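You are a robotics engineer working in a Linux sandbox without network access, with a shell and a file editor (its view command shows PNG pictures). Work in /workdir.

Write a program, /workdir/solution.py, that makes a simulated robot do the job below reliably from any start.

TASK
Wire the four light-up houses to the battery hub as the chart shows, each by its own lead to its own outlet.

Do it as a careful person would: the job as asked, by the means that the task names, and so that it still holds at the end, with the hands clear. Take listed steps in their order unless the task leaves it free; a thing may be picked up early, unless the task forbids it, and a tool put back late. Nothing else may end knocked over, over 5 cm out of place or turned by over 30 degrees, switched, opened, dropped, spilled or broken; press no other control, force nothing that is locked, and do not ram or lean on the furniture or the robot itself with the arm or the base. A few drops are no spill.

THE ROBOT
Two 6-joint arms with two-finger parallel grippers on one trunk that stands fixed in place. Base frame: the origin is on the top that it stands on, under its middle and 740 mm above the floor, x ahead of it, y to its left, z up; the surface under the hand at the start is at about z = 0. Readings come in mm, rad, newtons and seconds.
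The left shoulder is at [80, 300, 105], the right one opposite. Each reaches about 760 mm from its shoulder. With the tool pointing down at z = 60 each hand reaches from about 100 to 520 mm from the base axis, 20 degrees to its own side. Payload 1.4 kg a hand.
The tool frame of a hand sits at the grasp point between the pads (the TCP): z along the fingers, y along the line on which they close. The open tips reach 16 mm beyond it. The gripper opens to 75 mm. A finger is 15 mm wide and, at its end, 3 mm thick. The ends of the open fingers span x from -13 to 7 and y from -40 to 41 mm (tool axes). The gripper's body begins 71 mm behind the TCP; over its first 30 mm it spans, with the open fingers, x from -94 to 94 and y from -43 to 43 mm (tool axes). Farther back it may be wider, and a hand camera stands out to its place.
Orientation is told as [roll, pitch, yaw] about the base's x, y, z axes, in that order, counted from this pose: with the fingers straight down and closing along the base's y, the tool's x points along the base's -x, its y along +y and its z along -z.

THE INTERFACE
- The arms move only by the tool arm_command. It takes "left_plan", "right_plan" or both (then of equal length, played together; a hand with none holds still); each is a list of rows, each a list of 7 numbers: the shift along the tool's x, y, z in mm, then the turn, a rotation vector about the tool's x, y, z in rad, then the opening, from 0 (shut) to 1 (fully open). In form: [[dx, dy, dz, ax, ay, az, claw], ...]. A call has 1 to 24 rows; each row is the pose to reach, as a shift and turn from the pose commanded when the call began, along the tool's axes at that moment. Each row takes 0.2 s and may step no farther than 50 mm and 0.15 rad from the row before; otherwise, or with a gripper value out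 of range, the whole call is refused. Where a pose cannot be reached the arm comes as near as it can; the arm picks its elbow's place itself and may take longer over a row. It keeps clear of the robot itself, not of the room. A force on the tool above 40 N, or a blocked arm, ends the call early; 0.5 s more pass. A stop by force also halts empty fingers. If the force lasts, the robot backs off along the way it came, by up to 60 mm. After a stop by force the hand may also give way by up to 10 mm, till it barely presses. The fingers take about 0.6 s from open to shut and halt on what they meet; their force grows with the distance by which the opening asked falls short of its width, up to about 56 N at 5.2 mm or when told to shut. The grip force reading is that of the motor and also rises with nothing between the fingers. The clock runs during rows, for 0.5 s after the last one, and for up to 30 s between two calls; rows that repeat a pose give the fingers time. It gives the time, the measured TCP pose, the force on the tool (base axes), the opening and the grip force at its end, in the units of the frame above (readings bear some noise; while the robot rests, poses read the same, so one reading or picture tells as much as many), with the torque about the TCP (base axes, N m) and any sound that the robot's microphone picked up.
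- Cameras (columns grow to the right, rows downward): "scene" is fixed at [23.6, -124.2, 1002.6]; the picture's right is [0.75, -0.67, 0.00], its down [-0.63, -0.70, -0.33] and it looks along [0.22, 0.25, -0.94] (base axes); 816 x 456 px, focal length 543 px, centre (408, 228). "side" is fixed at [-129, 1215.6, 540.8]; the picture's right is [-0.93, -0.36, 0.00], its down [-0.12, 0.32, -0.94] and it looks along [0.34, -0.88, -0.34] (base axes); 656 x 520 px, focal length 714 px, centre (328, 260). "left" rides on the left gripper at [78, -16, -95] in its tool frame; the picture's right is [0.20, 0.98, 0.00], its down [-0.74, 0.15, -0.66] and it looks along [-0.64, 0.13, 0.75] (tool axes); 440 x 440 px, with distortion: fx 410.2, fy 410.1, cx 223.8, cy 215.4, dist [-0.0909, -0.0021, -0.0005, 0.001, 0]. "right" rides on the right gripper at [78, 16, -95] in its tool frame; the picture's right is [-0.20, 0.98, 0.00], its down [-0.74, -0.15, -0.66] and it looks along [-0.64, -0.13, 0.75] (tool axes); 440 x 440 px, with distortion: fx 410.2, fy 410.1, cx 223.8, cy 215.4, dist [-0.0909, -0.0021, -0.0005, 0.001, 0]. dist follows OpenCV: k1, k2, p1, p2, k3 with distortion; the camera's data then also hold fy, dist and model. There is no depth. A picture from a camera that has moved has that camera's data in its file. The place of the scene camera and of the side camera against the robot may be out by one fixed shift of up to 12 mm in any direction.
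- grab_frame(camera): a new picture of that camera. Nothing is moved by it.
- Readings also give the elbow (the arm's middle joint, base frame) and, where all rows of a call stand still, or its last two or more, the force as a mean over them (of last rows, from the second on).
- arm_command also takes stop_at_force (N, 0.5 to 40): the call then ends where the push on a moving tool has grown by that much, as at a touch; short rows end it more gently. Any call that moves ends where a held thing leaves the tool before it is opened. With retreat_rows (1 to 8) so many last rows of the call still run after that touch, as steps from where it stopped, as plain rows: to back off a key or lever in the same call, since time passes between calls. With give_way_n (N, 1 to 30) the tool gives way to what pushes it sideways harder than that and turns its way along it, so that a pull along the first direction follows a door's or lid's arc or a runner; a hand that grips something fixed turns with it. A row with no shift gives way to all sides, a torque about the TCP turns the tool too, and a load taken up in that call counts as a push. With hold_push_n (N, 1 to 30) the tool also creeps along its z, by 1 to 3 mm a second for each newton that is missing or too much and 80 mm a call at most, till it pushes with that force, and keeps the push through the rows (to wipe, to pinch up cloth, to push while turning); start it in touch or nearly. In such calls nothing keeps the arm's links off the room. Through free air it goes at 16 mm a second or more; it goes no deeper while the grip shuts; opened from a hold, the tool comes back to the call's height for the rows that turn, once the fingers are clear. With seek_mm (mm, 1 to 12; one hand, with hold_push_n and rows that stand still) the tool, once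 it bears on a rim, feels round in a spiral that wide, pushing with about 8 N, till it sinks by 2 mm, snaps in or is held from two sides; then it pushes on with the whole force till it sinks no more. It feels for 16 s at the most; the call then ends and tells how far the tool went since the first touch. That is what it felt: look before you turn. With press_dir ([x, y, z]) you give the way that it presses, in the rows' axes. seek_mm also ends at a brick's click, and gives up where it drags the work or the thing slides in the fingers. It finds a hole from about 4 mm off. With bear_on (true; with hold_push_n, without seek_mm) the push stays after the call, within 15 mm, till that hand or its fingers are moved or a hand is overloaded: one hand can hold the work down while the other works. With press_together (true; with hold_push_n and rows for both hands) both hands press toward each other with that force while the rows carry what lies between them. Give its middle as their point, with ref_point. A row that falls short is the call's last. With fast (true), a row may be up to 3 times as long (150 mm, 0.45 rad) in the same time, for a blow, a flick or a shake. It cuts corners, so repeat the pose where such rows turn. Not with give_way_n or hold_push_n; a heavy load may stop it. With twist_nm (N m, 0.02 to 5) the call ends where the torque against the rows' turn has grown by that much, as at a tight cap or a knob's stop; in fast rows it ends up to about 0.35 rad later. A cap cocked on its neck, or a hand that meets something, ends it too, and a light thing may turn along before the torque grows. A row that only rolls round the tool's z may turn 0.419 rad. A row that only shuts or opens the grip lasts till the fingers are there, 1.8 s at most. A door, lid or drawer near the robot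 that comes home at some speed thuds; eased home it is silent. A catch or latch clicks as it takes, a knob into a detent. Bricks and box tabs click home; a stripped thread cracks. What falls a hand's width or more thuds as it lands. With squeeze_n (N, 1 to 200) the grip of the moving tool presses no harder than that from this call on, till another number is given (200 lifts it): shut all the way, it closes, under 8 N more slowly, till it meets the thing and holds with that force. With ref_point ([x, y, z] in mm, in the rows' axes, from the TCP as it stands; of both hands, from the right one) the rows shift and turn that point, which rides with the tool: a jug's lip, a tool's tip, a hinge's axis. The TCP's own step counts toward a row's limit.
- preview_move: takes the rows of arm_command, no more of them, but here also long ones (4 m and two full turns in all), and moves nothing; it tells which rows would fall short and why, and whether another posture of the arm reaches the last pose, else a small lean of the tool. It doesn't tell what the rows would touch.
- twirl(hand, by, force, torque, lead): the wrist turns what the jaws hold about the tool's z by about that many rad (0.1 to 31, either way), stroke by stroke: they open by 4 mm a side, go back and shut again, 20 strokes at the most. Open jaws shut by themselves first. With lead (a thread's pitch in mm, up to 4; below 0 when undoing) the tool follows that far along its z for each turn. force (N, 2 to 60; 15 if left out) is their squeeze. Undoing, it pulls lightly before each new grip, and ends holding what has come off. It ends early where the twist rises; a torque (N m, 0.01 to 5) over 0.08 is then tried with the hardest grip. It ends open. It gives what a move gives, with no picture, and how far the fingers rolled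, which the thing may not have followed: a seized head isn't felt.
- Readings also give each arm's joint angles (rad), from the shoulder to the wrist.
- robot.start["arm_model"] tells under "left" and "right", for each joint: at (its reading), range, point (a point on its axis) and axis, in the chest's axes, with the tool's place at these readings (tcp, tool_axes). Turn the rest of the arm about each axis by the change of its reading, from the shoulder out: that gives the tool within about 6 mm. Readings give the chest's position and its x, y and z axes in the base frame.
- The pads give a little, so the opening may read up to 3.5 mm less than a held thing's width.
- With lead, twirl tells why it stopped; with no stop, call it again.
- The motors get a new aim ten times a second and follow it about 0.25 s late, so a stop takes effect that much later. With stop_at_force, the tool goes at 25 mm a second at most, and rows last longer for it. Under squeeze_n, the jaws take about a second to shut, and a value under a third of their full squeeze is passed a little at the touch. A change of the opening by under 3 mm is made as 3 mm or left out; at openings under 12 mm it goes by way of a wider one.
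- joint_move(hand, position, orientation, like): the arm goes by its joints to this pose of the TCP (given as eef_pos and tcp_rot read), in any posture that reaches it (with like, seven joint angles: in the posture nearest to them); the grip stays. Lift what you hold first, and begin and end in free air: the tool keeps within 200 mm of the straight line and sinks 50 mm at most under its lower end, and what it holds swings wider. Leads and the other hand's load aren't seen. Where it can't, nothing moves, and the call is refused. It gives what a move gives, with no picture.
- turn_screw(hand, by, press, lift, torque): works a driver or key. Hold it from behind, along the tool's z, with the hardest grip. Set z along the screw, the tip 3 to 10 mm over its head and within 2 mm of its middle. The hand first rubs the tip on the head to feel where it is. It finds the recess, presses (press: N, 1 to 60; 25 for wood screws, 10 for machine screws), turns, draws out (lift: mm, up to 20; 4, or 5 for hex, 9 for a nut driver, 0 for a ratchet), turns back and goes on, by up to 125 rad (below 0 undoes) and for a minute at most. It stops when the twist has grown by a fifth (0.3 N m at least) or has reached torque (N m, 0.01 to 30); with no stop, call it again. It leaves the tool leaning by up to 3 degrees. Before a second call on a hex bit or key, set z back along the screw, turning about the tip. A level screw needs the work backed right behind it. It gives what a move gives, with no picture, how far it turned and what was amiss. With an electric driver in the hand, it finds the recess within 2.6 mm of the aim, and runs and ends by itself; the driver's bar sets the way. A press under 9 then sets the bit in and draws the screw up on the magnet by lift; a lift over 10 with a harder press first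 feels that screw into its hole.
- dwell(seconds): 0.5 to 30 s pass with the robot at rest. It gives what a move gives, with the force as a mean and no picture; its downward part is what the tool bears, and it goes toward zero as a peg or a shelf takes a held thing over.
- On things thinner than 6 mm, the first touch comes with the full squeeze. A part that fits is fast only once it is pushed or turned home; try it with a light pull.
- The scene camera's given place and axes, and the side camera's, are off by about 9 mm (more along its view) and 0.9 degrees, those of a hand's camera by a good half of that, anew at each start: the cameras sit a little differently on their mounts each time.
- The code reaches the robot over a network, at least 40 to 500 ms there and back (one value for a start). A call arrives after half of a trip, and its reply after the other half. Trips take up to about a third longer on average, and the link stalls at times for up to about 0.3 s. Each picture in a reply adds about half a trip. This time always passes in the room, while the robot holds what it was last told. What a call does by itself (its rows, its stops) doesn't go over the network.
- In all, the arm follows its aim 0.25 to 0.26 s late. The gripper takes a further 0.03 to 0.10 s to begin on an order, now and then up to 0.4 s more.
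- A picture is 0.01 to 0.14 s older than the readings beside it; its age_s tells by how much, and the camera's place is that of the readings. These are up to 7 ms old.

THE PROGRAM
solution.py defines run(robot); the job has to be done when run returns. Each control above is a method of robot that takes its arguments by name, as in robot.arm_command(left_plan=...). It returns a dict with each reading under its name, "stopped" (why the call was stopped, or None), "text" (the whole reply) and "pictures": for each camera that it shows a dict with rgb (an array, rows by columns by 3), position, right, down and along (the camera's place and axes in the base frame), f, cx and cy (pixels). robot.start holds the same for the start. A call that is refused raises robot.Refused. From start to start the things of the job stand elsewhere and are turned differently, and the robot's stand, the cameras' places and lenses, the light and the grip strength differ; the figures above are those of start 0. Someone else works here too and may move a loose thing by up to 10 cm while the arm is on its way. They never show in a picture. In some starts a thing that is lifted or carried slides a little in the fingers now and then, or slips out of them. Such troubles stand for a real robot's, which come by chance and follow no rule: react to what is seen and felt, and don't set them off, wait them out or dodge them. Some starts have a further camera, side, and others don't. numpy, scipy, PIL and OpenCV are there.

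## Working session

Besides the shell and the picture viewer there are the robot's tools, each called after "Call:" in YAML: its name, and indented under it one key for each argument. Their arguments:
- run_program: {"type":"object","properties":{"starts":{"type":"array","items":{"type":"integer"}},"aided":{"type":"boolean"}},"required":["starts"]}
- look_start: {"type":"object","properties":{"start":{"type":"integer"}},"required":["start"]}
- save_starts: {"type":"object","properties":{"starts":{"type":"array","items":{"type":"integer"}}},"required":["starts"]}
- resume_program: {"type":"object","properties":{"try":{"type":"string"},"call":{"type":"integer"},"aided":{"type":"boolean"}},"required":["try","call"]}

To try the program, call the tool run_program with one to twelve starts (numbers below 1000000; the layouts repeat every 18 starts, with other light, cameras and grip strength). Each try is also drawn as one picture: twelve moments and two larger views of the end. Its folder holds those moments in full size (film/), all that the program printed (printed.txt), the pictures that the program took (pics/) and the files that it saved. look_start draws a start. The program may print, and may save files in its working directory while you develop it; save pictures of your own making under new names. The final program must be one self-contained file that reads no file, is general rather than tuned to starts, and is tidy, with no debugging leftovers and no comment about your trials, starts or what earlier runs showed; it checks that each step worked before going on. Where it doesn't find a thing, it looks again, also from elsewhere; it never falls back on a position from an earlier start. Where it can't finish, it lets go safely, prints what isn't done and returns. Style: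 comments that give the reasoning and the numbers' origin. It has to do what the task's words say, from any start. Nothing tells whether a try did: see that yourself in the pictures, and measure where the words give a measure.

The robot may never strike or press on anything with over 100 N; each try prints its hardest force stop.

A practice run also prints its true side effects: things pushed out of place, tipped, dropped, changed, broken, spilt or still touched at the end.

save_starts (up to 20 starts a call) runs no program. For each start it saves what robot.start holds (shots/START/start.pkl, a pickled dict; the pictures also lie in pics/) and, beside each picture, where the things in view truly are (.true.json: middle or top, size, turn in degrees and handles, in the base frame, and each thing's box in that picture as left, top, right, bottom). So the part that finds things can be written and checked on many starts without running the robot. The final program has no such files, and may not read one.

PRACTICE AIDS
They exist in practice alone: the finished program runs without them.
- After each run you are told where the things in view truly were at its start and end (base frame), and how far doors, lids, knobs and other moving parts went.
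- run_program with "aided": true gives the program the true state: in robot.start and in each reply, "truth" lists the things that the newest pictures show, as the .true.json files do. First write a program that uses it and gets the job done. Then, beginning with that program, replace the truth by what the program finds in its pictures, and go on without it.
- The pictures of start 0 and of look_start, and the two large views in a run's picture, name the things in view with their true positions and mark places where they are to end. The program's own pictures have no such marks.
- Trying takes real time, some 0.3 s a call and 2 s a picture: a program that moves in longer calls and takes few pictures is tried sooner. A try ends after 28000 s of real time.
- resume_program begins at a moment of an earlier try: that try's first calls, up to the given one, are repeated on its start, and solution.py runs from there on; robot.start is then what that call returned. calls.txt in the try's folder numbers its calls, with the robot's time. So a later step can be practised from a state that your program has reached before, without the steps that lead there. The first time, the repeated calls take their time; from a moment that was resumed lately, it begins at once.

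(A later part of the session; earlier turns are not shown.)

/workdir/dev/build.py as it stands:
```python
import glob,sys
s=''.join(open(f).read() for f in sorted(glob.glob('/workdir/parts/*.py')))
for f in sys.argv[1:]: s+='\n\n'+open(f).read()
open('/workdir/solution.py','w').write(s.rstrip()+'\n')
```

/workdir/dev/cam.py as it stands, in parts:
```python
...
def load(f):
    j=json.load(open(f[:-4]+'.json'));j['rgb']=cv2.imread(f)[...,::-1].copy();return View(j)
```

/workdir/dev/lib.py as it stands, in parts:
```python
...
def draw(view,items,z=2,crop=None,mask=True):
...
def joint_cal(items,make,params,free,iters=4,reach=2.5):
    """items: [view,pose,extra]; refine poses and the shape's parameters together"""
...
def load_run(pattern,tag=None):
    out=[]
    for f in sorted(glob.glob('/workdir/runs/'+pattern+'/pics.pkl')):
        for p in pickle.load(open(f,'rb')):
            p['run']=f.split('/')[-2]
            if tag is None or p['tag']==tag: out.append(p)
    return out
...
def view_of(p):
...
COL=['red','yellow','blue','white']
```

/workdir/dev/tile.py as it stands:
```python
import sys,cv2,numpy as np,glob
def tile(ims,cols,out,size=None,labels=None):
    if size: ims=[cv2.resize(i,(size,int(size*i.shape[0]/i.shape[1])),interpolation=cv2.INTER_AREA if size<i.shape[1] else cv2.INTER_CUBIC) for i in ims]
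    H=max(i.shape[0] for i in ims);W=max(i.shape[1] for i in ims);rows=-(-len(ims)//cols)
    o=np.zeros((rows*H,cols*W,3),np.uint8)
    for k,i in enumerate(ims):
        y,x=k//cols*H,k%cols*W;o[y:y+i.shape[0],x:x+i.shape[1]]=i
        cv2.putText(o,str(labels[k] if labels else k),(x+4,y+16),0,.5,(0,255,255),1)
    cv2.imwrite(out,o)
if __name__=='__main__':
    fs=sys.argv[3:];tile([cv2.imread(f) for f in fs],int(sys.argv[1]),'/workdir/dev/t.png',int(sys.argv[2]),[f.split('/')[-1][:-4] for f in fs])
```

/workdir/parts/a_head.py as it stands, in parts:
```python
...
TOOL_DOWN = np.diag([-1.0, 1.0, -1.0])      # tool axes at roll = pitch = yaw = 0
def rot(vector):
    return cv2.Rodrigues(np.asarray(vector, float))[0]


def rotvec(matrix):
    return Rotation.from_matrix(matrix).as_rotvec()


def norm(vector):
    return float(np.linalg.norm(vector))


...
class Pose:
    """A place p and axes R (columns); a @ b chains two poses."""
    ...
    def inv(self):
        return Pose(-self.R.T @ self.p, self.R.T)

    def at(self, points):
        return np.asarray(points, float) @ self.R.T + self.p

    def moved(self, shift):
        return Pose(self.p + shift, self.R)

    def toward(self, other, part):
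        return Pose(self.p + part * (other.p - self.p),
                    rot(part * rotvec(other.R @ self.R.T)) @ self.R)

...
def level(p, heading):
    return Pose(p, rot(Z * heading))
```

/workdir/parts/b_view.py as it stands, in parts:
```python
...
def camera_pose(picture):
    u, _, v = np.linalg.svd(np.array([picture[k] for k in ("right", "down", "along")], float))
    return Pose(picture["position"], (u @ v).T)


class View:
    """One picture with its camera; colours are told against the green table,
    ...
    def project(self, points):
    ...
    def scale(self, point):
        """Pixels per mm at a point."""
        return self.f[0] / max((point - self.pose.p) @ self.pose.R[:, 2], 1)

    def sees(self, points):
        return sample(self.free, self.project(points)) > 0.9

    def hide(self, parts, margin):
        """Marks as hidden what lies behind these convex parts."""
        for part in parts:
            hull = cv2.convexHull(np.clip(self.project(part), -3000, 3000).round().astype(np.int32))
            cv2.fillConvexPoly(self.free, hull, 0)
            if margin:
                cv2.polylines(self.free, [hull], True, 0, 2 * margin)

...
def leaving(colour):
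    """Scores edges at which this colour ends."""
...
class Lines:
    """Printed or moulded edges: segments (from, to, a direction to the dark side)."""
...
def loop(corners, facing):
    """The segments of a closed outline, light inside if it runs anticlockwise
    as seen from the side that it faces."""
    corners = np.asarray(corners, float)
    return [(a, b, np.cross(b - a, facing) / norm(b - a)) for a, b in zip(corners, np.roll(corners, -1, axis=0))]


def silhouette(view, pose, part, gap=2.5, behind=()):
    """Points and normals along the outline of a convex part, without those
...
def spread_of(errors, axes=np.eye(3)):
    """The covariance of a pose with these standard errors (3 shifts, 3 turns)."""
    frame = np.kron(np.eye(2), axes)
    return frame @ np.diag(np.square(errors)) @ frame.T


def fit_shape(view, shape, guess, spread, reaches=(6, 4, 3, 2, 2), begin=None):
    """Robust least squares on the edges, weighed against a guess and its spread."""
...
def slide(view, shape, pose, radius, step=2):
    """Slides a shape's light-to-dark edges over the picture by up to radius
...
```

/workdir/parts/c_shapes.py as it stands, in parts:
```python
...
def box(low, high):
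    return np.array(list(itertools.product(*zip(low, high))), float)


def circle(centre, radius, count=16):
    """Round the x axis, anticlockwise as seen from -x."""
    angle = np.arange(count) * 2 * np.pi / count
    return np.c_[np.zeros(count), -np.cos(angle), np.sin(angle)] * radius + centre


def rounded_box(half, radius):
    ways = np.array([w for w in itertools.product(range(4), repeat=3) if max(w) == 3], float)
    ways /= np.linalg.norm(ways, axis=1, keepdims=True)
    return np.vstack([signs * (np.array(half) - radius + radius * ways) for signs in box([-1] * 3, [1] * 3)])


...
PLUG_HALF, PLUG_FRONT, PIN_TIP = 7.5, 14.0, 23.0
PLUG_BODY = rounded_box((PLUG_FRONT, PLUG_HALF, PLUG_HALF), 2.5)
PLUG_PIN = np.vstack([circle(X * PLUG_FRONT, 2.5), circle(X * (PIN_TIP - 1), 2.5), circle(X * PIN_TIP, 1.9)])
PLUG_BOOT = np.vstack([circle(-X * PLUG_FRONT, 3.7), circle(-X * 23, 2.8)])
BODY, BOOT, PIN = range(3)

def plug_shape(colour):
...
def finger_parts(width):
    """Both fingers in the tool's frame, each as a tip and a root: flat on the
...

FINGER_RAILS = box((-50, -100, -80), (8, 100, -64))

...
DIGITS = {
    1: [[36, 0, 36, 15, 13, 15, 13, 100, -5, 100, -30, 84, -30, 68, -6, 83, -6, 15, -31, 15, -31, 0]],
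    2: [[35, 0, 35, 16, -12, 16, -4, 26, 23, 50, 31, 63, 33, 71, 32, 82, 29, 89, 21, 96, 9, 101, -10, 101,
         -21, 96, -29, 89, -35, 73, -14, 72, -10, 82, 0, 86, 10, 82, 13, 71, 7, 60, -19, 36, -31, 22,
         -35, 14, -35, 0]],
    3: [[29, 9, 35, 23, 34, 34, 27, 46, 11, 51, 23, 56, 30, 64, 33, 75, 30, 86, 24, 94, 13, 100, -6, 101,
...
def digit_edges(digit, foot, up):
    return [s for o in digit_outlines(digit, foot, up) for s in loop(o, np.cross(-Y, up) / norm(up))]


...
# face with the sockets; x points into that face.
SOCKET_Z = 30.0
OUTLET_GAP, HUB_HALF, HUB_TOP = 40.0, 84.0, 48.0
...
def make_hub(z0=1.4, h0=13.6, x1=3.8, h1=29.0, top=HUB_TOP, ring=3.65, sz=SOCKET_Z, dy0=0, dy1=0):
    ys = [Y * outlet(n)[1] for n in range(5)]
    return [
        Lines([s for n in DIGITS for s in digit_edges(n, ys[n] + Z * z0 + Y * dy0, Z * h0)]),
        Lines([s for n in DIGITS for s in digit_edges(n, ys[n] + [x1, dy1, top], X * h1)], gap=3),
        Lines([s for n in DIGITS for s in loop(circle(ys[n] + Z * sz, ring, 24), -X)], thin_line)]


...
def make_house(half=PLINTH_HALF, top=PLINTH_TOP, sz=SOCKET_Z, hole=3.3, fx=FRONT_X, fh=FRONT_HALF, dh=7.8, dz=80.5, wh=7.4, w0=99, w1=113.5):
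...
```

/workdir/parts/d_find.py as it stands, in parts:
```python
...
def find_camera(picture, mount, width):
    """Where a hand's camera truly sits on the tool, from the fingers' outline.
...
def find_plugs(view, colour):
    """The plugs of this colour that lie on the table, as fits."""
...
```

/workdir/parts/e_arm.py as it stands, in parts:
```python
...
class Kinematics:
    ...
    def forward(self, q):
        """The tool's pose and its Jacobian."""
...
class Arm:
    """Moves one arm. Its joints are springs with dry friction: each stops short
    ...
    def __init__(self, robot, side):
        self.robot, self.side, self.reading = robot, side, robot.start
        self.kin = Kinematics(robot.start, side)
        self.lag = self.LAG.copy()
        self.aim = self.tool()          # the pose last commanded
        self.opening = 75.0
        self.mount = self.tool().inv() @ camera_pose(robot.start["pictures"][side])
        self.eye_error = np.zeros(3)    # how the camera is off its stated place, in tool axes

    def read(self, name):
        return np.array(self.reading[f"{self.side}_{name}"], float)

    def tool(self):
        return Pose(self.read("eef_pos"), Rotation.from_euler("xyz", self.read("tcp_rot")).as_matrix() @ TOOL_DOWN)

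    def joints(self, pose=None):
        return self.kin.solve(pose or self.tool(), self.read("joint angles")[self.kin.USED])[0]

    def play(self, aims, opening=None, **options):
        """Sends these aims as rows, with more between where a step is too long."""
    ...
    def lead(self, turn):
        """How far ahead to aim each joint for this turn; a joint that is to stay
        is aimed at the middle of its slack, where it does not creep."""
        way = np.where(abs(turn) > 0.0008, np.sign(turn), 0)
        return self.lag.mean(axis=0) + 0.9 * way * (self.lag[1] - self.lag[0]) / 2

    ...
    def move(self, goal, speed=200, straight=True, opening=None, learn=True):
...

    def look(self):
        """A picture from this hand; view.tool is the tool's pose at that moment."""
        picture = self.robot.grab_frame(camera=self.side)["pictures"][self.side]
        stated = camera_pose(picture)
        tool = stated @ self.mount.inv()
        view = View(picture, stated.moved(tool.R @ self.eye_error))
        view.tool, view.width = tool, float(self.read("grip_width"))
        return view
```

View /workdir/dev/t.png

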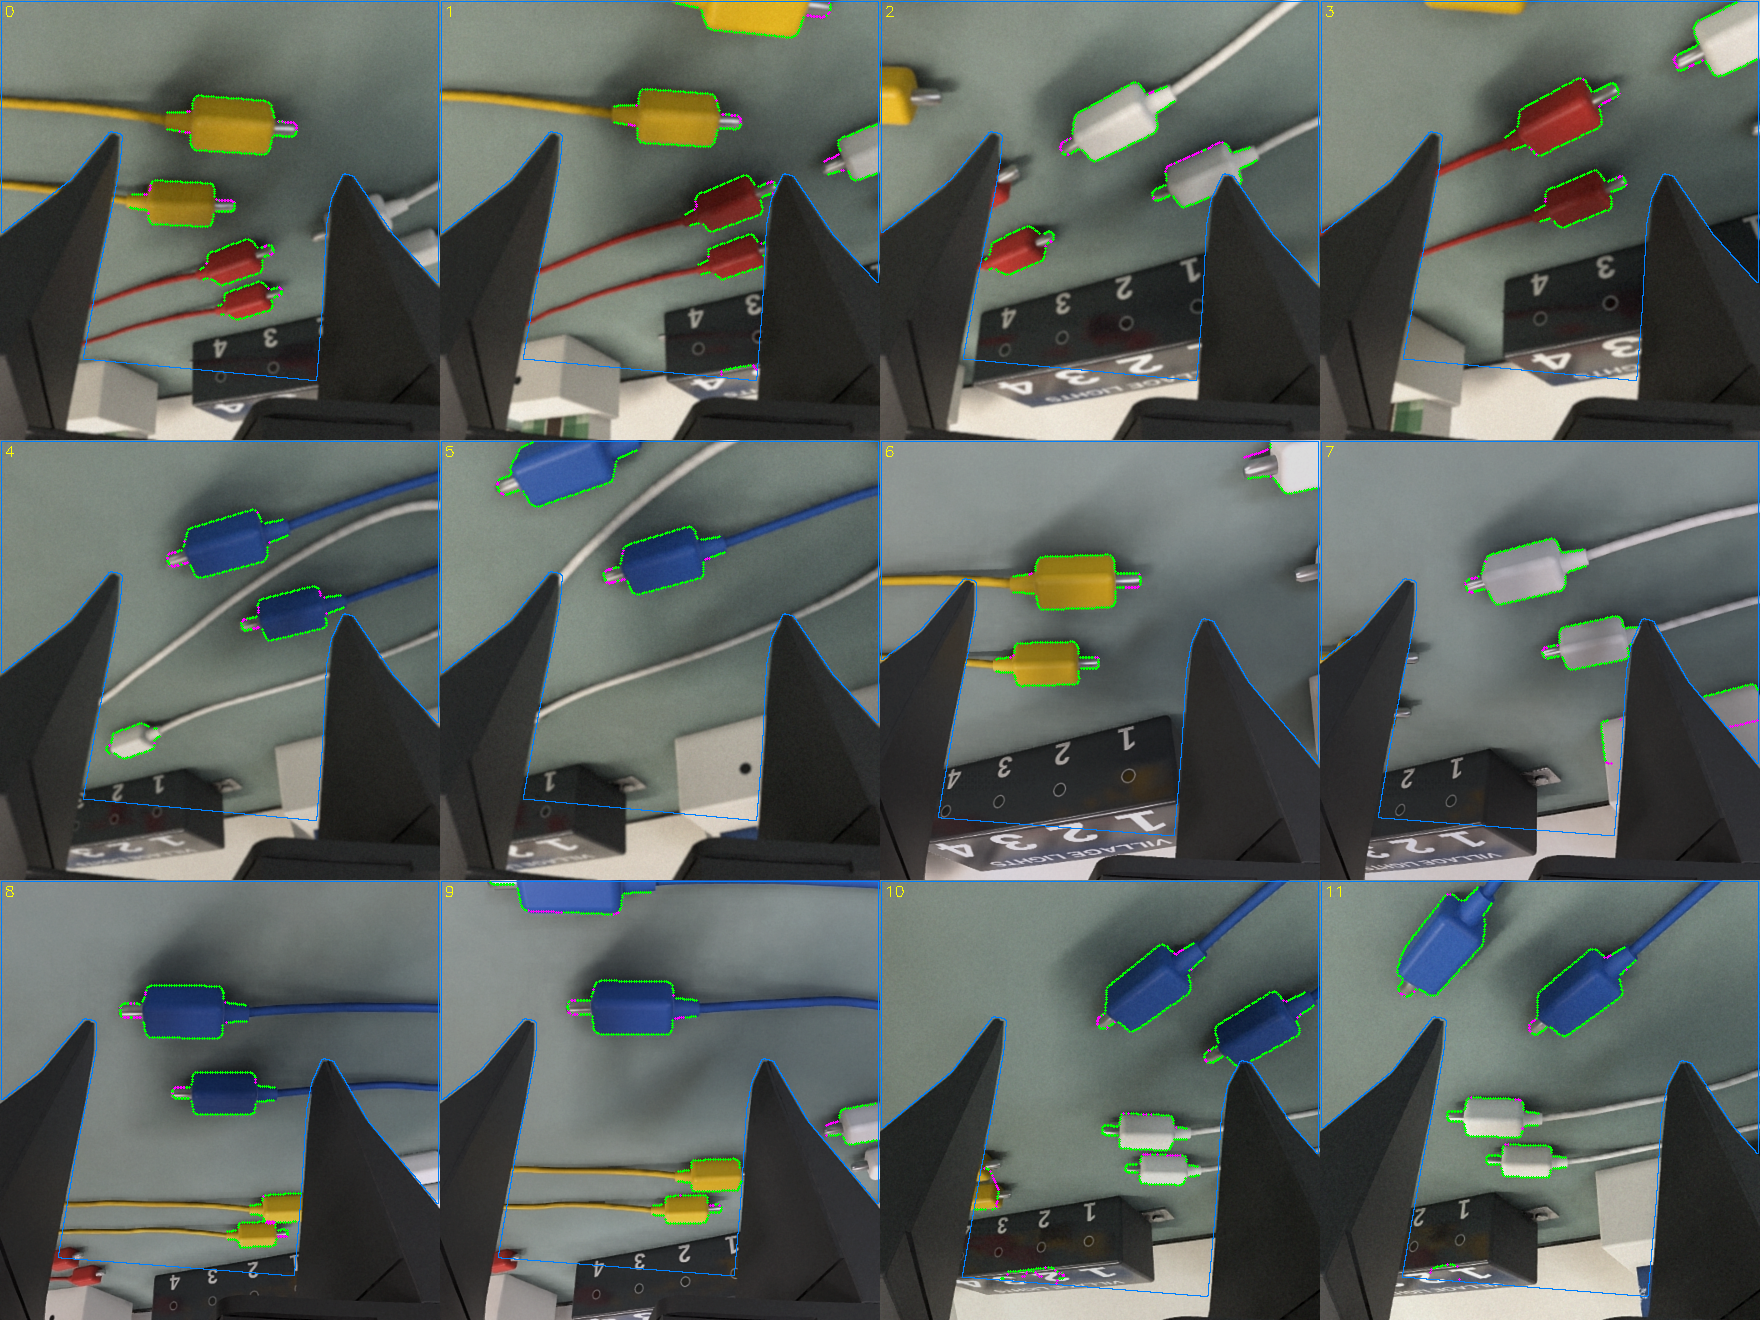

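```bash
cd /workdir && cat > dev/cal6.py <<'E'
exec(open('/workdir/dev/lib.py').read())
D=pickle.load(open('/tmp/plugs.pkl','rb'))
def make(c,L=14,r=2.5,pin=9,pr=2.5,b0=3.7,b1=2.8,bl=9,h=7.5,hz=7.5):
    B=rounded_box((L,h,hz),r);Pn=np.vstack([circle(X*L,pr),circle(X*(L+pin-1),pr),circle(X*(L+pin),pr-.6)]);Bt=np.vstack([circle(-X*L,b0),circle(-X*(L+bl),b1)])
    def shape(view,pose):
        boot,n=silhouette(view,pose,Bt,2,[B]);fl=boot[:,0]>-(L+bl-.5)
        return [(*silhouette(view,pose,B,2.5,[Bt,Pn]),leaving(c)),(boot[fl],n[fl],leaving(c)),(*silhouette(view,pose,Pn,1.5,[B]),contrast)]
    return shape
good=[d for d in D if d[4]>.85]
items=[[v,pose,c] for r,v,c,pose,_,tr in good if v.scale(pose.p)>2]
par=joint_cal(items,make,dict(L=14,r=2.5,pin=9,pr=2.5,b0=3.7,b1=2.8),['L','r','pin','pr','b0','b1'],4)
by={}
for r,v,c,pose,_,tr in good:
    f=fit_shape(v,make(c,**par),pose,spread_of([50,50,50,.05,.05,.1]),(2,2,2));by.setdefault(id(v),[]).append((f,tr,v,c,r))
for L in by.values():
    if len(L)<3: continue
    v=L[0][2];A=np.array([f.pose.p for f,*_ in L]);T=np.array([l[1] for l in L],float);T[:,2]=7.5
    # camera pose from the rays alone
    from scipy.optimize import least_squares
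    def res(x): 
        W=(T-v.pose.p-x[:3])@rot(x[3:]);W=W+v.pose.p
        return np.r_[(v.project(W)-v.project(A)).ravel()/1.,x[:3]/15,x[3:]/.05]
    s=least_squares(res,np.zeros(6));x=s.x
    print(L[0][4][-1],len(L),'cam',x[:3],np.degrees(x[3:]),'ratio',*[f"{l[3][0]}{np.linalg.norm(t-v.pose.p-x[:3])/norm(a-v.pose.p):.3f}@{norm(a-v.pose.p):.0f}" for a,t,l in zip(A,T,L)])
R=[];W=[]
for L in by.values():
    for a,b in itertools.combinations(L,2):
        d=norm(a[1]-b[1])
        if d<30: continue
        e=(a[0].pose.p-b[0].pose.p);u=e/norm(e);var=u@(a[0].spread[:3,:3]+b[0].spread[:3,:3])@u+.17
        R.append(d/norm(e));W.append(d*d/var)
R,W=np.array(R),np.array(W);print(len(R),np.average(R,weights=W),W.sum()**-.5,np.median(R))
E
python3 dev/cal6.py
```

```text
{'L': 14.0, 'r': 2.94, 'pin': 8.68, 'pr': 2.54, 'b0': 3.99, 'b1': 2.74} support 0.899 0.83
{'L': 14.01, 'r': 3.1, 'pin': 8.55, 'pr': 2.59, 'b0': 4.01, 'b1': 2.72} support 0.93 0.86
{'L': 14.05, 'r': 3.16, 'pin': 8.53, 'pr': 2.62, 'b0': 4.01, 'b1': 2.72} support 0.935 0.86
{'L': 14.07, 'r': 3.18, 'pin': 8.52, 'pr': 2.63, 'b0': 4.01, 'b1': 2.72} support 0.934 0.85
3 4 cam [-3.62 -0.09 -3.03] [ 0.73 -3.86 -2.04] ratio r1.012@217 r0.997@260 y1.031@145 y1.018@177
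3 3 cam [-4.92  3.27  5.31] [-0.77 -1.69 -2.81] ratio r1.029@189 r1.022@227 y1.075@148
3 3 cam [-0.61 -0.97  3.55] [ 2.66 -2.47 -1.96] ratio b1.020@153 b1.003@183 w0.983@282
5 3 cam [ 6.1   6.77 -1.8 ] [ 1.22 -0.36 -2.58] ratio y0.987@241 y0.988@279 b0.994@147
6 3 cam [-3.86 -7.4  -4.02] [ 0.66 -4.62 -2.19] ratio b0.986@144 b0.994@167 w0.988@217
6 4 cam [-3.44 -5.29 -1.16] [ 1.47 -4.38 -2.39] ratio b0.999@136 b1.006@144 w0.995@200 w1.000@236
7 3 cam [0.57 5.45 1.18] [ 0.16 -0.68  0.85] ratio r1.019@222 r1.031@260 y1.040@142
7 4 cam [ 1.63 -0.11  0.07] [ 2.34 -1.14  0.92] ratio b0.995@145 b0.990@171 w0.990@236 w0.985@265
7 4 cam [ 0.44 -1.28  0.63] [ 2.4  -0.94  0.94] ratio b0.991@133 b0.990@145 w0.993@209 w0.985@233
8 3 cam [-5.03  1.73 -2.2 ] [-0.62 -1.47  1.56] ratio y0.998@380 b0.989@237 b0.984@225
8 4 cam [-2.41 -1.47 -1.1 ] [-0.49 -1.08  1.39] ratio b0.996@161 b0.995@194 w0.989@242 w0.984@266
63 0.9931947971842083 0.0015864232118183584 0.9900680077213171
```

```bash
cd /workdir && python3 - <<'E'
s=open('parts/c_shapes.py').read()
a=s.index('PLUG_BODY =');b=s.index('BODY, BOOT, PIN')
s=s[:a]+'''PLUG_BODY = rounded_box((PLUG_FRONT, PLUG_HALF, PLUG_HALF), 3.1)
PLUG_PIN = np.vstack([circle(X * PLUG_FRONT, 2.6), circle(X * (PIN_TIP - 1.3), 2.6), circle(X * (PIN_TIP - 0.3), 2)])
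PLUG_BOOT = np.vstack([circle(-X * PLUG_FRONT, 4.0), circle(-X * 23, 2.7)])
'''+s[b:]
open('parts/c_shapes.py','w').write(s)
E
cat > dev/cal7.py <<'E'
exec(open('/workdir/dev/lib.py').read())
def search(view,shape,ys):
    tries=[]
    for y in ys:
      for z in (-14,0,14):
        for h in (-.2,-.1,0,.1,.2):
            pose=level([440,y,0],h);c=pose.at([0,0,SOCKET_Z]);ray=(c-view.pose.p)/norm(c-view.pose.p);pose=pose.moved(ray*z)
            s,d=slide(view,shape,pose,50,2);tries.append((s,pose.moved(view.pose.R[:,:2]@d/view.scale(c+ray*z))))
    tries.sort(key=lambda t:-t[0]);out=[];seen=[]
    for s,pose in tries[:25]:
        if s<.2 or sum(norm(pose.p-q)<30 for q in seen)>=3: continue
        seen.append(pose.p);f=fit_shape(view,shape,pose,spread_of([20,20,20,.06,.06,.1]),(10,8,6,4,3,2,2));f.s=s;out.append(f)
    out.sort(key=lambda f:-f.support*min(f.count,150));res=[]
    for f in out:
        if all(norm(f.pose.p-g.pose.p)>50 for g in res) and f.support>.3: res.append(f)
    return res
if __name__=='__main__':
    ims=[];keep=[]
    for p in load_run('008*','row'):
        v=view_of(p);t=time.time();its=[];row=[];ys=v.tool.p[1]+np.array([-80,-40,0,40,80])
        for name,sh in (('hub',hub_shape),('house',house_shape)):
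            for f in search(v,sh,ys):
                its.append((sh,f.pose));keep.append((name,v,f));row.append(f"{name} s{f.s:.2f} {f.support:.2f} n{f.count} {np.round(f.pose.p).astype(int)} {np.degrees(rotvec(f.pose.R)).round()}")
        print(p['run'][-1],p['side'][0],round(time.time()-t,1),*row,sep=' | ');ims.append(draw(v,its,1))
    tile(ims[:12],4,'dev/t.png');pickle.dump(keep,open('/tmp/fix.pkl','wb'))
E
python3 dev/cal7.py | cut -c1-220 | head -24
```

```text
3 | r | 0.4 | house s0.95 1.00 n183 [ 430 -205   10] [ 0. -4. -1.]
3 | r | 0.7 | hub s0.28 0.39 n287 [431 -25   9] [ 2. -4.  0.] | house s0.39 0.99 n70 [ 427 -193    8] [ 1. -4. -1.]
3 | r | 0.8 | hub s0.66 0.99 n397 [426  20  10] [ 3. -3. -0.] | house s0.26 0.35 n147 [477 -50   6] [ -0. -18.  -3.] | house s0.26 0.32 n158 [417 -47 -20] [ 1. 24. -1.] | house s0.36 0.32 n179 [464  -2  20] [ 3. -8.  0.]
3 | l | 0.4 | house s0.93 0.99 n181 [421 392   2] [-3. -0.  3.]
3 | l | 0.7 | house s0.47 0.86 n182 [417 293   0] [-3.  1.  3.] | house s0.54 0.96 n96 [413 390  -5] [-4.  2.  2.]
3 | l | 0.7 | house s0.95 0.99 n183 [414 195  -1] [-3.  2.  3.] | house s0.52 0.97 n93 [410 293  -6] [-3.  3.  2.]
3 | l | 0.8 | hub s0.43 0.99 n264 [419   0   0] [-2.  3.  3.] | house s0.53 0.99 n92 [408 196  -6] [-3.  3.  2.]
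3 | l | 0.7 | hub s0.71 1.00 n370 [415   3  -4] [-2.  4.  2.] | house s0.31 0.40 n150 [442 -16  20] [-3. -9.  2.]
5 | r | 0.4 | house s0.96 0.99 n178 [ 419 -215    1] [-1.  2. -0.]
5 | r | 0.8 | hub s0.59 1.00 n298 [421  -5  -4] [-1.  2.  1.] | house s0.33 1.00 n83 [ 420 -213    3] [-0.  1.  1.] | house s0.32 0.42 n151 [ 412 -153   11] [-0.  7.  3.] | house s0.28 0.32 n172 [ 439 -109  -13] [-5.  2.
5 | r | 0.7 | hub s0.77 1.00 n374 [423  -6   0] [-1.  1.  1.] | house s0.34 0.36 n154 [471 -31   1] [-3. -5. -1.] | house s0.33 0.35 n167 [415 -25  15] [0. 2. 1.]
5 | l | 0.5 | house s0.95 1.00 n182 [424 406   5] [ 0. -1.  3.]
5 | l | 0.6 | house s0.92 0.99 n183 [424 301   5] [-0. -1.  2.] | house s0.52 0.99 n90 [420 399   4] [-1. -1.  2.]
5 | l | 0.6 | house s0.96 1.00 n183 [423 198   5] [-1. -1.  2.] | house s0.48 0.99 n91 [419 296   3] [-2. -1.  2.]
5 | l | 0.8 | hub s0.35 1.00 n178 [428  -4   6] [-1. -1.  3.] | house s0.50 0.99 n92 [417 193   2] [-2. -1.  2.] | house s0.27 0.33 n154 [415 136   9] [-4.  5. -1.]
5 | l | 0.7 | hub s0.76 1.00 n366 [422  -6   4] [-2. -0.  2.] | house s0.31 0.40 n143 [452 -20  24] [  6. -11.   9.]
6 | r | 0.4 | house s0.96 1.00 n184 [ 417 -206    0] [1. 2. 1.]
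6 | r | 0.8 | hub s0.42 1.00 n205 [414   3   0] [1. 3. 2.] | house s0.49 0.92 n89 [ 418 -205   -3] [2. 2. 2.]
6 | r | 0.7 | hub s0.84 1.00 n407 [416   1  -3] [1. 3. 2.] | house s0.37 0.40 n180 [444 -21  19] [ -5. -12.  -3.]
6 | l | 0.7 | house s0.97 1.00 n183 [416 392  -2] [-2.  3.  3.] | house s0.45 0.94 n80 [421 295   1] [-1.  3.  4.]
6 | l | 0.8 | house s0.93 0.97 n185 [413 297  -3] [-1.  3.  3.] | house s0.59 0.99 n98 [410 396  -6] [-2.  3.  2.] | house s0.48 1.00 n82 [418 200  -1] [0. 3. 4.]
6 | l | 0.8 | house s0.92 1.00 n184 [413 204  -3] [-0.  4.  3.] | house s0.50 0.95 n84 [409 302  -4] [-1.  3.  2.]
6 | l | 0.7 | hub s0.57 1.00 n293 [421  11  -6] [1. 4. 3.] | house s0.32 0.37 n139 [410 181   0] [-2.  6.  1.] | house s0.30 0.30 n184 [415 109   0] [1. 8. 2.] | house s0.28 0.79 n51 [475 -20 -11] [-2. -6.  0.]
6 | l | 0.7 | hub s0.82 1.00 n415 [419  14  -4] [1. 3. 3.] | house s0.34 0.39 n178 [455  -7  10] [-5. -9. -3.] | house s0.30 0.34 n170 [416  33   0] [1. 2. 1.]
```

View /workdir/dev/t.png

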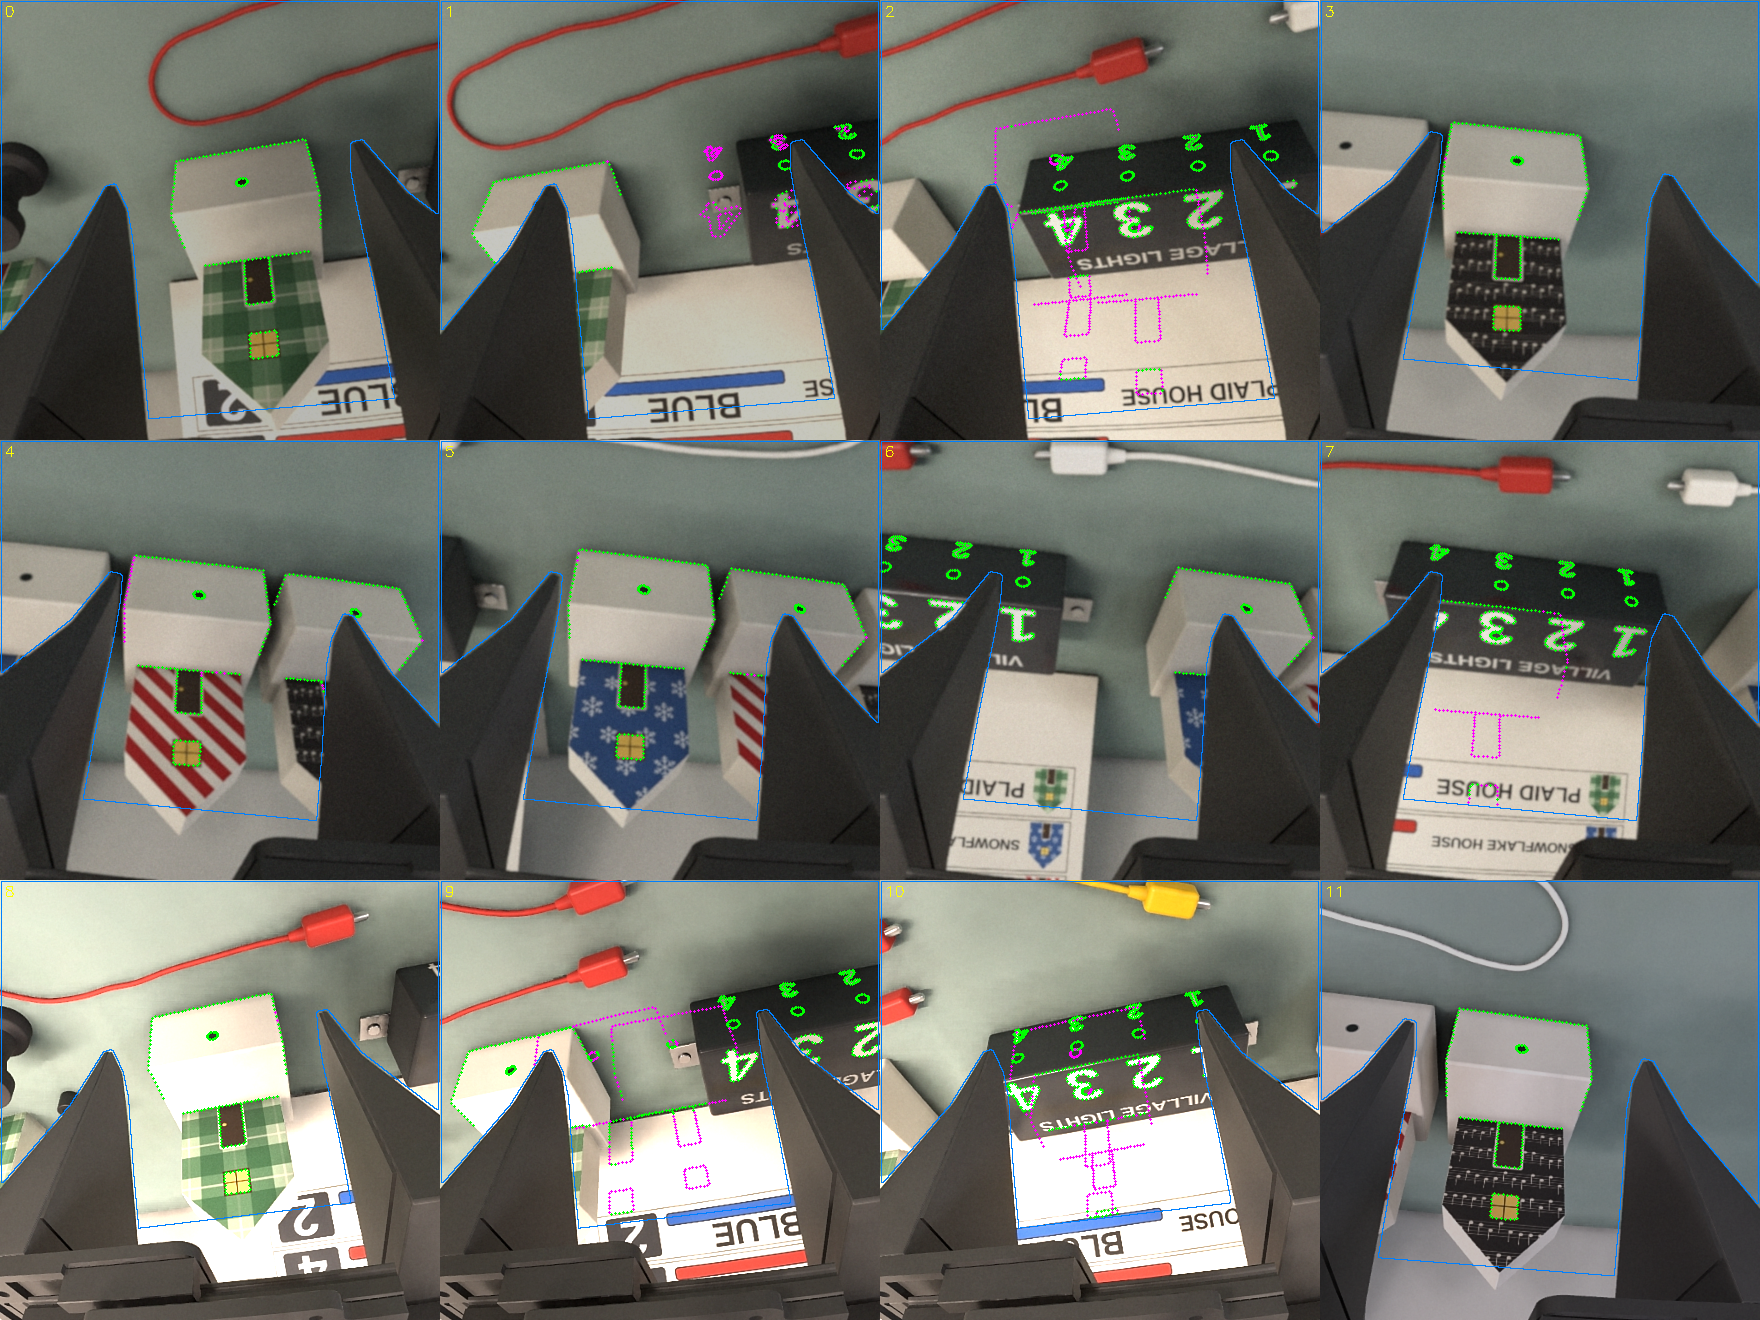

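```bash
cd /workdir && cat > dev/cal8.py <<'E'
exec(open('/workdir/dev/lib.py').read())
K=pickle.load(open('/tmp/fix.pkl','rb'))
# add the near 'plug' pictures
import importlib
src=open('dev/cal7.py').read();exec(src[src.index('def search'):src.index("if __name__")])
for p in load_run('008*','plug'):
    v=view_of(p)
    if v.tool.p[0]<280: continue
    for f in search(v,hub_shape,[-40,0,40]): K.append(('hub',v,f))
hubs=[[v,f.pose,0] for n,v,f in K if n=='hub' and f.support>.85 and f.count>200]
houses=[[v,f.pose,0] for n,v,f in K if n=='house' and f.support>.9 and f.count>80]
def mh(_,**k):
    L=make_hub(**k);return lambda v,p:[l(v,p) for l in L]
ph=joint_cal(hubs,mh,dict(z0=1.4,h0=13.6,x1=3.8,h1=29.,top=48.,ring=3.65,dy0=0,dy1=0),['z0','h0','x1','h1','top','ring','dy0','dy1'],3)
pq=joint_cal(houses,lambda _,**k:make_house(**k),dict(top=48.,sz=30.,hole=3.3,fx=49.,fh=34.,dh=7.8,dz=80.5,wh=7.4,w0=99.,w1=113.5),['top','sz','hole','fx','dh','dz','wh','w0','w1'],3)
for name,items in (('hub',hubs),('house',houses)):
    R=[]
    for v,pose,_ in items:
        for c in COL:
            for f in find_plugs(v,c):
                if f.rating>.85:
                    o=pose.inv().at(v.pose.p);q=pose.inv().at(f.pose.p)
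                    # scale s: s*o_z + (q-o)_z = 7.5
                    R.append((7.5-.993*(q-o)[2])/o[2])
    print(name,len(R),np.median(R),np.std(R))
by={}
for n,items in (('hub',hubs),('house',houses)):
    for v,pose,_ in items: by.setdefault(id(v),[]).append((n,pose))
for L in by.values():
    if len(L)>1: print([(b[0],(a[1].inv()@b[1]).p.round(1).tolist(),np.degrees(rotvec((a[1].inv()@b[1]).R)).round(1).tolist()) for a in L[:1] for b in L[1:]],L[0][0])
E
python3 dev/cal8.py
```

```text
{'z0': 1.61, 'h0': 13.61, 'x1': 4.2, 'h1': 28.92, 'top': 48.06, 'ring': 3.55, 'dy0': 0.26, 'dy1': 0.12} support 0.996 0.98
{'z0': 1.62, 'h0': 13.62, 'x1': 4.3, 'h1': 28.91, 'top': 48.02, 'ring': 3.55, 'dy0': 0.28, 'dy1': 0.13} support 0.995 0.97
{'z0': 1.62, 'h0': 13.62, 'x1': 4.33, 'h1': 28.9, 'top': 48.01, 'ring': 3.55, 'dy0': 0.29, 'dy1': 0.13} support 0.995 0.97
{'top': 47.34, 'sz': 29.57, 'hole': 3.27, 'fx': 48.65, 'fh': 34.0, 'dh': 7.61, 'dz': 79.74, 'wh': 7.28, 'w0': 98.16, 'w1': 112.5} support 0.99 0.91
{'top': 47.25, 'sz': 29.56, 'hole': 3.26, 'fx': 48.59, 'fh': 34.0, 'dh': 7.58, 'dz': 79.64, 'wh': 7.26, 'w0': 98.05, 'w1': 112.36} support 0.993 0.95
{'top': 47.22, 'sz': 29.58, 'hole': 3.26, 'fx': 48.59, 'fh': 34.0, 'dh': 7.57, 'dz': 79.62, 'wh': 7.26, 'w0': 98.03, 'w1': 112.34} support 0.992 0.95
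hub 26 1.0024310766728282 0.005828974876558819
house 13 1.030969027914352 0.006258393213915338
[('house', [-4.0, 196.4, 4.6], [-1.2, 0.3, -0.9])] hub
[('house', [-3.2, -206.4, 3.7], [1.3, -0.1, 1.0])] hub
[('house', [-3.0, -206.3, 3.3], [1.2, -0.0, 1.2])] hub
[('house', [-3.5, -205.7, 4.3], [1.0, 0.1, 1.0])] hub
[('house', [-4.1, 196.7, 4.9], [-1.2, -0.1, -0.9])] hub
[('house', [0.1, 97.1, -0.3], [-1.0, 0.8, -0.8])] house
[('house', [0.3, 97.3, -0.4], [-1.0, 0.2, -0.8])] house
[('house', [0.2, 97.4, -0.5], [-0.9, 0.4, -0.7])] house
[('house', [0.1, 97.3, -0.1], [-1.0, 0.2, -0.9]), ('house', [-0.1, -96.9, 0.1], [0.8, -0.1, 0.4])] house
[('house', [0.2, 97.5, -0.2], [-0.7, 0.2, -0.9])] house
[('house', [0.2, 97.3, -0.3], [-0.9, 0.5, -0.7])] house
[('house', [0.1, -97.0, -0.3], [0.7, -0.0, 0.3])] house
[('house', [0.4, 97.6, -0.5], [-0.9, 0.3, -0.9])] house
```

```bash
cd /workdir && cat > dev/cal9.py <<'E'
exec(open('/workdir/dev/lib.py').read())
K=pickle.load(open('/tmp/fix.pkl','rb'))
HK=['z0','h0','x1','h1','ring','dy0','dy1']
def row(_,yp=-210,ys=200,gap=100,dx=0,**k):
    L=make_hub(**{q:k[q] for q in HK},top=k['htop']);H=make_house(**{q:v for q,v in k.items() if q not in HK+['htop']})
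    def shape(v,p):
        out=[l(v,p) for l in L]
        for y in (yp,ys,ys+gap,ys+2*gap):
            o=np.array([dx,y,0])
            if v.sees(p.at([o+[0,-40,30],o+[0,40,30],o+[0,0,30]])).any(): out+=[(a+o,b,c) for a,b,c in H(v,p@Pose(o))]
            else: out+=[(np.zeros((0,3)),np.zeros((0,2)),None)]*4
        return out
    return shape
par=dict(z0=1.62,h0=13.62,x1=4.33,h1=28.9,ring=3.55,dy0=.29,dy1=.13,htop=48,half=42,top=48.4,sz=30.3,hole=3.35,fx=49.9,fh=35,dh=7.8,dz=81.8,wh=7.45,w0=100.7,w1=115.4,yp=-210,ys=200,gap=100,dx=0)
items=[];seen=set()
for n,v,f in sorted(K,key=lambda k:-k[2].count):
    if f.support<.9 or id(v) in seen: continue
    seen.add(id(v));y=0 if n=='hub' else min((-210,200,300,400),key=lambda y:abs(y-f.pose.p[1]))
    pose=f.pose if n=='hub' else Pose(v.pose.p+(f.pose.p-v.pose.p)*1.027,f.pose.R)
    g=fit_shape(v,row(0,**par),pose@Pose(-Y*y),spread_of([50,50,50,.1,.1,.1]),(5,4,3,2));items.append([v,g.pose,0])
print(len(items))
par=joint_cal(items,row,par,['z0','x1','htop','half','top','sz','hole','fx','dh','dz','wh','w0','w1','yp','ys','gap','dx'],5)
tile([draw(v,[(row(0,**par),p)],2) for v,p,_ in (items[5],items[22])],2,'dev/t.png')
E
python3 dev/cal9.py
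```

```text
40
{'z0': 1.61, 'h0': 13.62, 'x1': 4.33, 'h1': 28.9, 'ring': 3.55, 'dy0': 0.29, 'dy1': 0.13, 'htop': 48.04, 'half': 41.99, 'top': 48.38, 'sz': 30.46, 'hole': 3.34, 'fx': 49.83, 'fh': 35, 'dh': 7.74, 'dz': 81.67, 'wh': 7.43, 'w0': 100.57, 'w1': 115.23, 'yp': -209.53, 'ys': 199.74, 'gap': 99.72, 'dx': -0.27} support 0.991 0.97
{'z0': 1.6, 'h0': 13.62, 'x1': 4.33, 'h1': 28.9, 'ring': 3.55, 'dy0': 0.29, 'dy1': 0.13, 'htop': 48.04, 'half': 41.98, 'top': 48.36, 'sz': 30.51, 'hole': 3.34, 'fx': 49.8, 'fh': 35, 'dh': 7.73, 'dz': 81.63, 'wh': 7.42, 'w0': 100.53, 'w1': 115.18, 'yp': -209.35, 'ys': 199.66, 'gap': 99.63, 'dx': -0.32} support 0.992 0.97
{'z0': 1.6, 'h0': 13.62, 'x1': 4.34, 'h1': 28.9, 'ring': 3.55, 'dy0': 0.29, 'dy1': 0.13, 'htop': 48.04, 'half': 41.98, 'top': 48.36, 'sz': 30.53, 'hole': 3.34, 'fx': 49.78, 'fh': 35, 'dh': 7.72, 'dz': 81.62, 'wh': 7.42, 'w0': 100.52, 'w1': 115.17, 'yp': -209.3, 'ys': 199.63, 'gap': 99.6, 'dx': -0.33} support 0.992 0.97
{'z0': 1.6, 'h0': 13.62, 'x1': 4.34, 'h1': 28.9, 'ring': 3.55, 'dy0': 0.29, 'dy1': 0.13, 'htop': 48.03, 'half': 41.97, 'top': 48.36, 'sz': 30.54, 'hole': 3.34, 'fx': 49.77, 'fh': 35, 'dh': 7.72, 'dz': 81.62, 'wh': 7.42, 'w0': 100.51, 'w1': 115.16, 'yp': -209.27, 'ys': 199.61, 'gap': 99.58, 'dx': -0.33} support 0.992 0.97
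{'z0': 1.6, 'h0': 13.62, 'x1': 4.34, 'h1': 28.9, 'ring': 3.55, 'dy0': 0.29, 'dy1': 0.13, 'htop': 48.03, 'half': 41.97, 'top': 48.35, 'sz': 30.54, 'hole': 3.34, 'fx': 49.77, 'fh': 35, 'dh': 7.72, 'dz': 81.62, 'wh': 7.41, 'w0': 100.51, 'w1': 115.16, 'yp': -209.27, 'ys': 199.61, 'gap': 99.57, 'dx': -0.33} support 0.991 0.97
```

```bash
cd /workdir && python3 - <<'E'
s=open('parts/c_shapes.py').read()
a=s.index('SOCKET_Z = 30.0')
s=s[:a]+'''SOCKET_Z, FIXTURE_TOP = 30.0, 48.0
OUTLET_GAP, HUB_HALF, HUB_DEPTH = 40.0, 84.0, 68.0
PLINTH_HALF, PLINTH_DEPTH = 42.0, 84.0
FRONT_X, FRONT_HALF, EAVES_Z, RIDGE_Z = 49.8, 35.0, 110.0, 145.0


def outlet(number):
    return np.array([0, (2.5 - number) * OUTLET_GAP, SOCKET_Z])


HUB_LINES = [
    Lines([s for n in DIGITS for s in digit_edges(n, outlet(n) + [0, 0.3, -28.4], Z * 13.6)]),
    Lines([s for n in DIGITS for s in digit_edges(n, outlet(n) + [4.3, 0.1, 18], X * 28.9)], gap=3),
    Lines([s for n in DIGITS for s in loop(circle(outlet(n), 3.55, 24), -X)], thin_line)]


def hub_shape(view, pose):
    """The small digits, the large ones on top and the outlets' rings."""
    return [lines(view, pose) for lines in HUB_LINES]


def on_front(*corners):
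    return [(FRONT_X, y, z) for y, z in corners]


PLINTH = box((0, -PLINTH_HALF, -0.5), (PLINTH_DEPTH, PLINTH_HALF, FIXTURE_TOP - 0.15))
HOUSE_LINES = [
    Lines(loop(circle(Z * SOCKET_Z, 3.3, 24)[::-1], -X), gap=0.8),
    Lines([(*on_front((-FRONT_HALF, 47.85), (FRONT_HALF, 47.85)), Z)], gap=2.5),
    Lines(loop(on_front((-7.7, 48), (7.7, 48), (7.7, 81.1), (-7.7, 81.1)), -X)[1:]
          + loop(on_front((7.4, 100), (-7.4, 100), (-7.4, 114.6), (7.4, 114.6)), -X), gap=2.5)]


def house_shape(view, pose):
    """The socket, the foot of the house's front, its door and window, and the plinth."""
    points, normal = silhouette(view, pose, PLINTH, 4)
    near = points[:, 0] < 30     # farther back, neighbours and the chart lie behind it
    return [lines(view, pose) for lines in HOUSE_LINES] + [(points[near], normal[near], darker)]
'''
s=s.replace("(8, 100, -64))","(8, 100, -66))")
open('parts/c_shapes.py','w').write(s)
s=open('parts/e_arm.py').read()
s=s.replace("        self.eye_error = np.zeros(3)    # how the camera is off its stated place, in tool axes\n","        self.eye = find_camera(robot.start[\"pictures\"][side], self.mount, float(self.read(\"grip_width\")))\n")
a=s.index('    def look(self)')
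s=s[:a]+'''    def look(self):
        """A picture from this hand; view.tool is the tool's pose at that moment."""
        picture = self.robot.grab_frame(camera=self.side)["pictures"][self.side]
        tool = camera_pose(picture) @ self.mount.inv()
        view = View(picture, tool @ self.eye)
        view.tool = tool
        view.hide([tool.at(part) for part in finger_parts(float(self.read("grip_width"))) + [FINGER_RAILS]], 2)
        return view
'''
open('parts/e_arm.py','w').write(s)
E
cat > dev/x_common.py <<'E'
import pickle
np.set_printoptions(suppress=True,precision=1,linewidth=200)
def hand_pose(p,heading,tilt): return Pose(p,rot(Z*heading)@rot(-Y*tilt)@TOOL_DOWN)
def grip_on(plug,tilt=.5): return level(plug.p,plug.heading)@hand_pose([-7.5,0,13.5],0,tilt)
def show(p): return f"{p.p} {np.degrees(rotvec(p.R))}"
def truth_of(robot,colour):
    r=robot.grab_frame(camera='scene');return [(t['centre'],t['yaw'],t['tilt']) for t in r.get('truth',[]) if t['name']==colour+' plug']
VIEWS=[]
def look(a,tag):
    v=a.look();VIEWS.append((tag,v.rgb.clip(0,255).astype(np.uint8),v.pose.p,v.pose.R,v.tool.p,v.tool.R,v.f,v.c,v.dist,float(a.read('grip_width'))));pickle.dump(VIEWS,open('views.pkl','wb'));return v
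def search(view,shape,guess):
    tries=[]
    for z in (-12,0,12):
        for h in (-.07,0,.07):
            pose=level(guess.p,guess.heading+h);c=pose.at([0,0,SOCKET_Z]);ray=(c-view.pose.p)/norm(c-view.pose.p);pose=pose.moved(ray*z)
            s,d=slide(view,shape,pose,50,2);tries.append((s,pose.moved(view.pose.R[:,:2]@d/view.scale(c+ray*z))))
    tries.sort(key=lambda t:-t[0])
    return max((fit_shape(view,shape,p,spread_of([20,20,20,.06,.06,.1]),(10,8,6,4,3,2,2)) for _,p in tries[:3]),key=lambda f:f.support)
def in_hand(v,colour,held):
    return fit_shape(v,plug_shape(colour),v.tool@held,spread_of([3,.5,3,.03,.1,.02],(v.tool@held).R),(8,6,4,3,2,2))
E
cat > dev/x_grasp.py <<'E'
def run(robot):
    a=Arm(robot,'left');colour='white'
    c=min((np.array(t['centre']) for t in robot.start['truth'] if t['name']==colour+' plug'),key=lambda c:c[0])
    a.move(hand_pose([340,293,140],0,.1))
    plug=level(c,-1.6)
    for h,tilt,op in ((70,.2,60),(24,.5,34),(0,.5,34)):
        a.move(grip_on(plug,tilt).moved(Z*h),straight=h<50,opening=op,speed=200 if h else 40)
        if h==0: a.move(grip_on(plug,tilt),speed=20)
        v=look(a,f'over{h}');fs=find_plugs(v,colour)
        if fs:
            f=min(fs,key=lambda f:norm(f.pose.p-plug.p));plug=f.pose;print(h,show(plug),round(f.rating,2),'err',v.tool.p-grip_on(plug,tilt).p)
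    a.play([a.aim]*5,0);print('grip',a.read('grip_width'),a.read('grasp_force'))
    v=look(a,'shut');held=v.tool.inv()@plug;nom=grip_on(Pose()).inv()
    f=in_hand(v,colour,held);held=v.tool.inv()@f.pose;print('held',show(nom.inv()@held),round(f.support,2),f.count,np.sqrt(np.diag(f.spread))[:3]*10)
    a.move(a.tool().moved(Z*50));v=look(a,'lift')
    f=in_hand(v,colour,held);held=v.tool.inv()@f.pose;print('held',show(nom.inv()@held),round(f.support,2),f.count,a.read('grip_width'))
    house=level([420,300,0],0)
    for gap,up in ((50,15),(25,0),(25,0),(12,0),(4,0),(4,0)):
        goal=house@Pose([-PIN_TIP-gap,0,SOCKET_Z+up])@held.inv()
        a.move(goal,speed=200 if gap>40 else 50);v=look(a,f'gap{gap}')
        f=in_hand(v,colour,held);held=v.tool.inv()@f.pose
        v.hide([f.pose.at(PLUG_BODY),f.pose.at(PLUG_PIN),f.pose.at(PLUG_BOOT)],3)
        g=search(v,house_shape,house) if gap>40 else fit_shape(v,house_shape,house,spread_of([3,3,3,.02,.02,.02]),(8,6,4,3,2,2));house=g.pose
        print(gap,'arm err',v.tool.p-goal.p,'held',show(nom.inv()@held),round(f.support,2),'house',show(house),round(g.support,2),g.count,'tip',house.inv().at(f.pose.at(X*PIN_TIP))-Z*30)
    for depth,F in ((0,0),(2,1),(3,2),(4,3),(6,5),(8,8),(9,12),(9,16),(9,20),(9,25)):
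        goal=house@Pose([-PIN_TIP+depth,0,SOCKET_Z])@held.inv();q=a.joints(goal);tool,J=a.kin.forward(q);f=house.R[:,0]*F
        q0=a.joints(house@Pose([-PIN_TIP-5,0,SOCKET_Z])@held.inv())
        bend=J.T@np.r_[f,np.cross(house.at(Z*30)-tool.p,f)]/a.STIFFNESS
        a.play([a.aim.toward(a.kin.forward(q+bend+a.lead(q-q0))[0],s) for s in (.25,.5,.75,1,1)])
        tip=house.inv()@a.tool()@held@Pose(X*PIN_TIP)
        print(depth,F,'tip',show(tip.moved(-Z*30)),'force',a.read('force'),'dq',(a.joints()-q)*1e3,a.read('grip_width'),[v for k,v in a.reading.items() if 'sound' in k])
        if F in (3,12,25):
            v=look(a,f'push{F}');ff=in_hand(v,colour,held);print('   held',show(nom.inv()@v.tool.inv()@ff.pose),truth_of(robot,colour))
    a.move(a.tool(),learn=False);a.play([a.aim]*4,32);a.move(a.tool().moved([-20,0,50]),speed=60);look(a,'after');print(truth_of(robot,colour));print(a.reading['text'])
E
python3 dev/build.py dev/x_common.py dev/x_grasp.py
```

```text
(no output)
```

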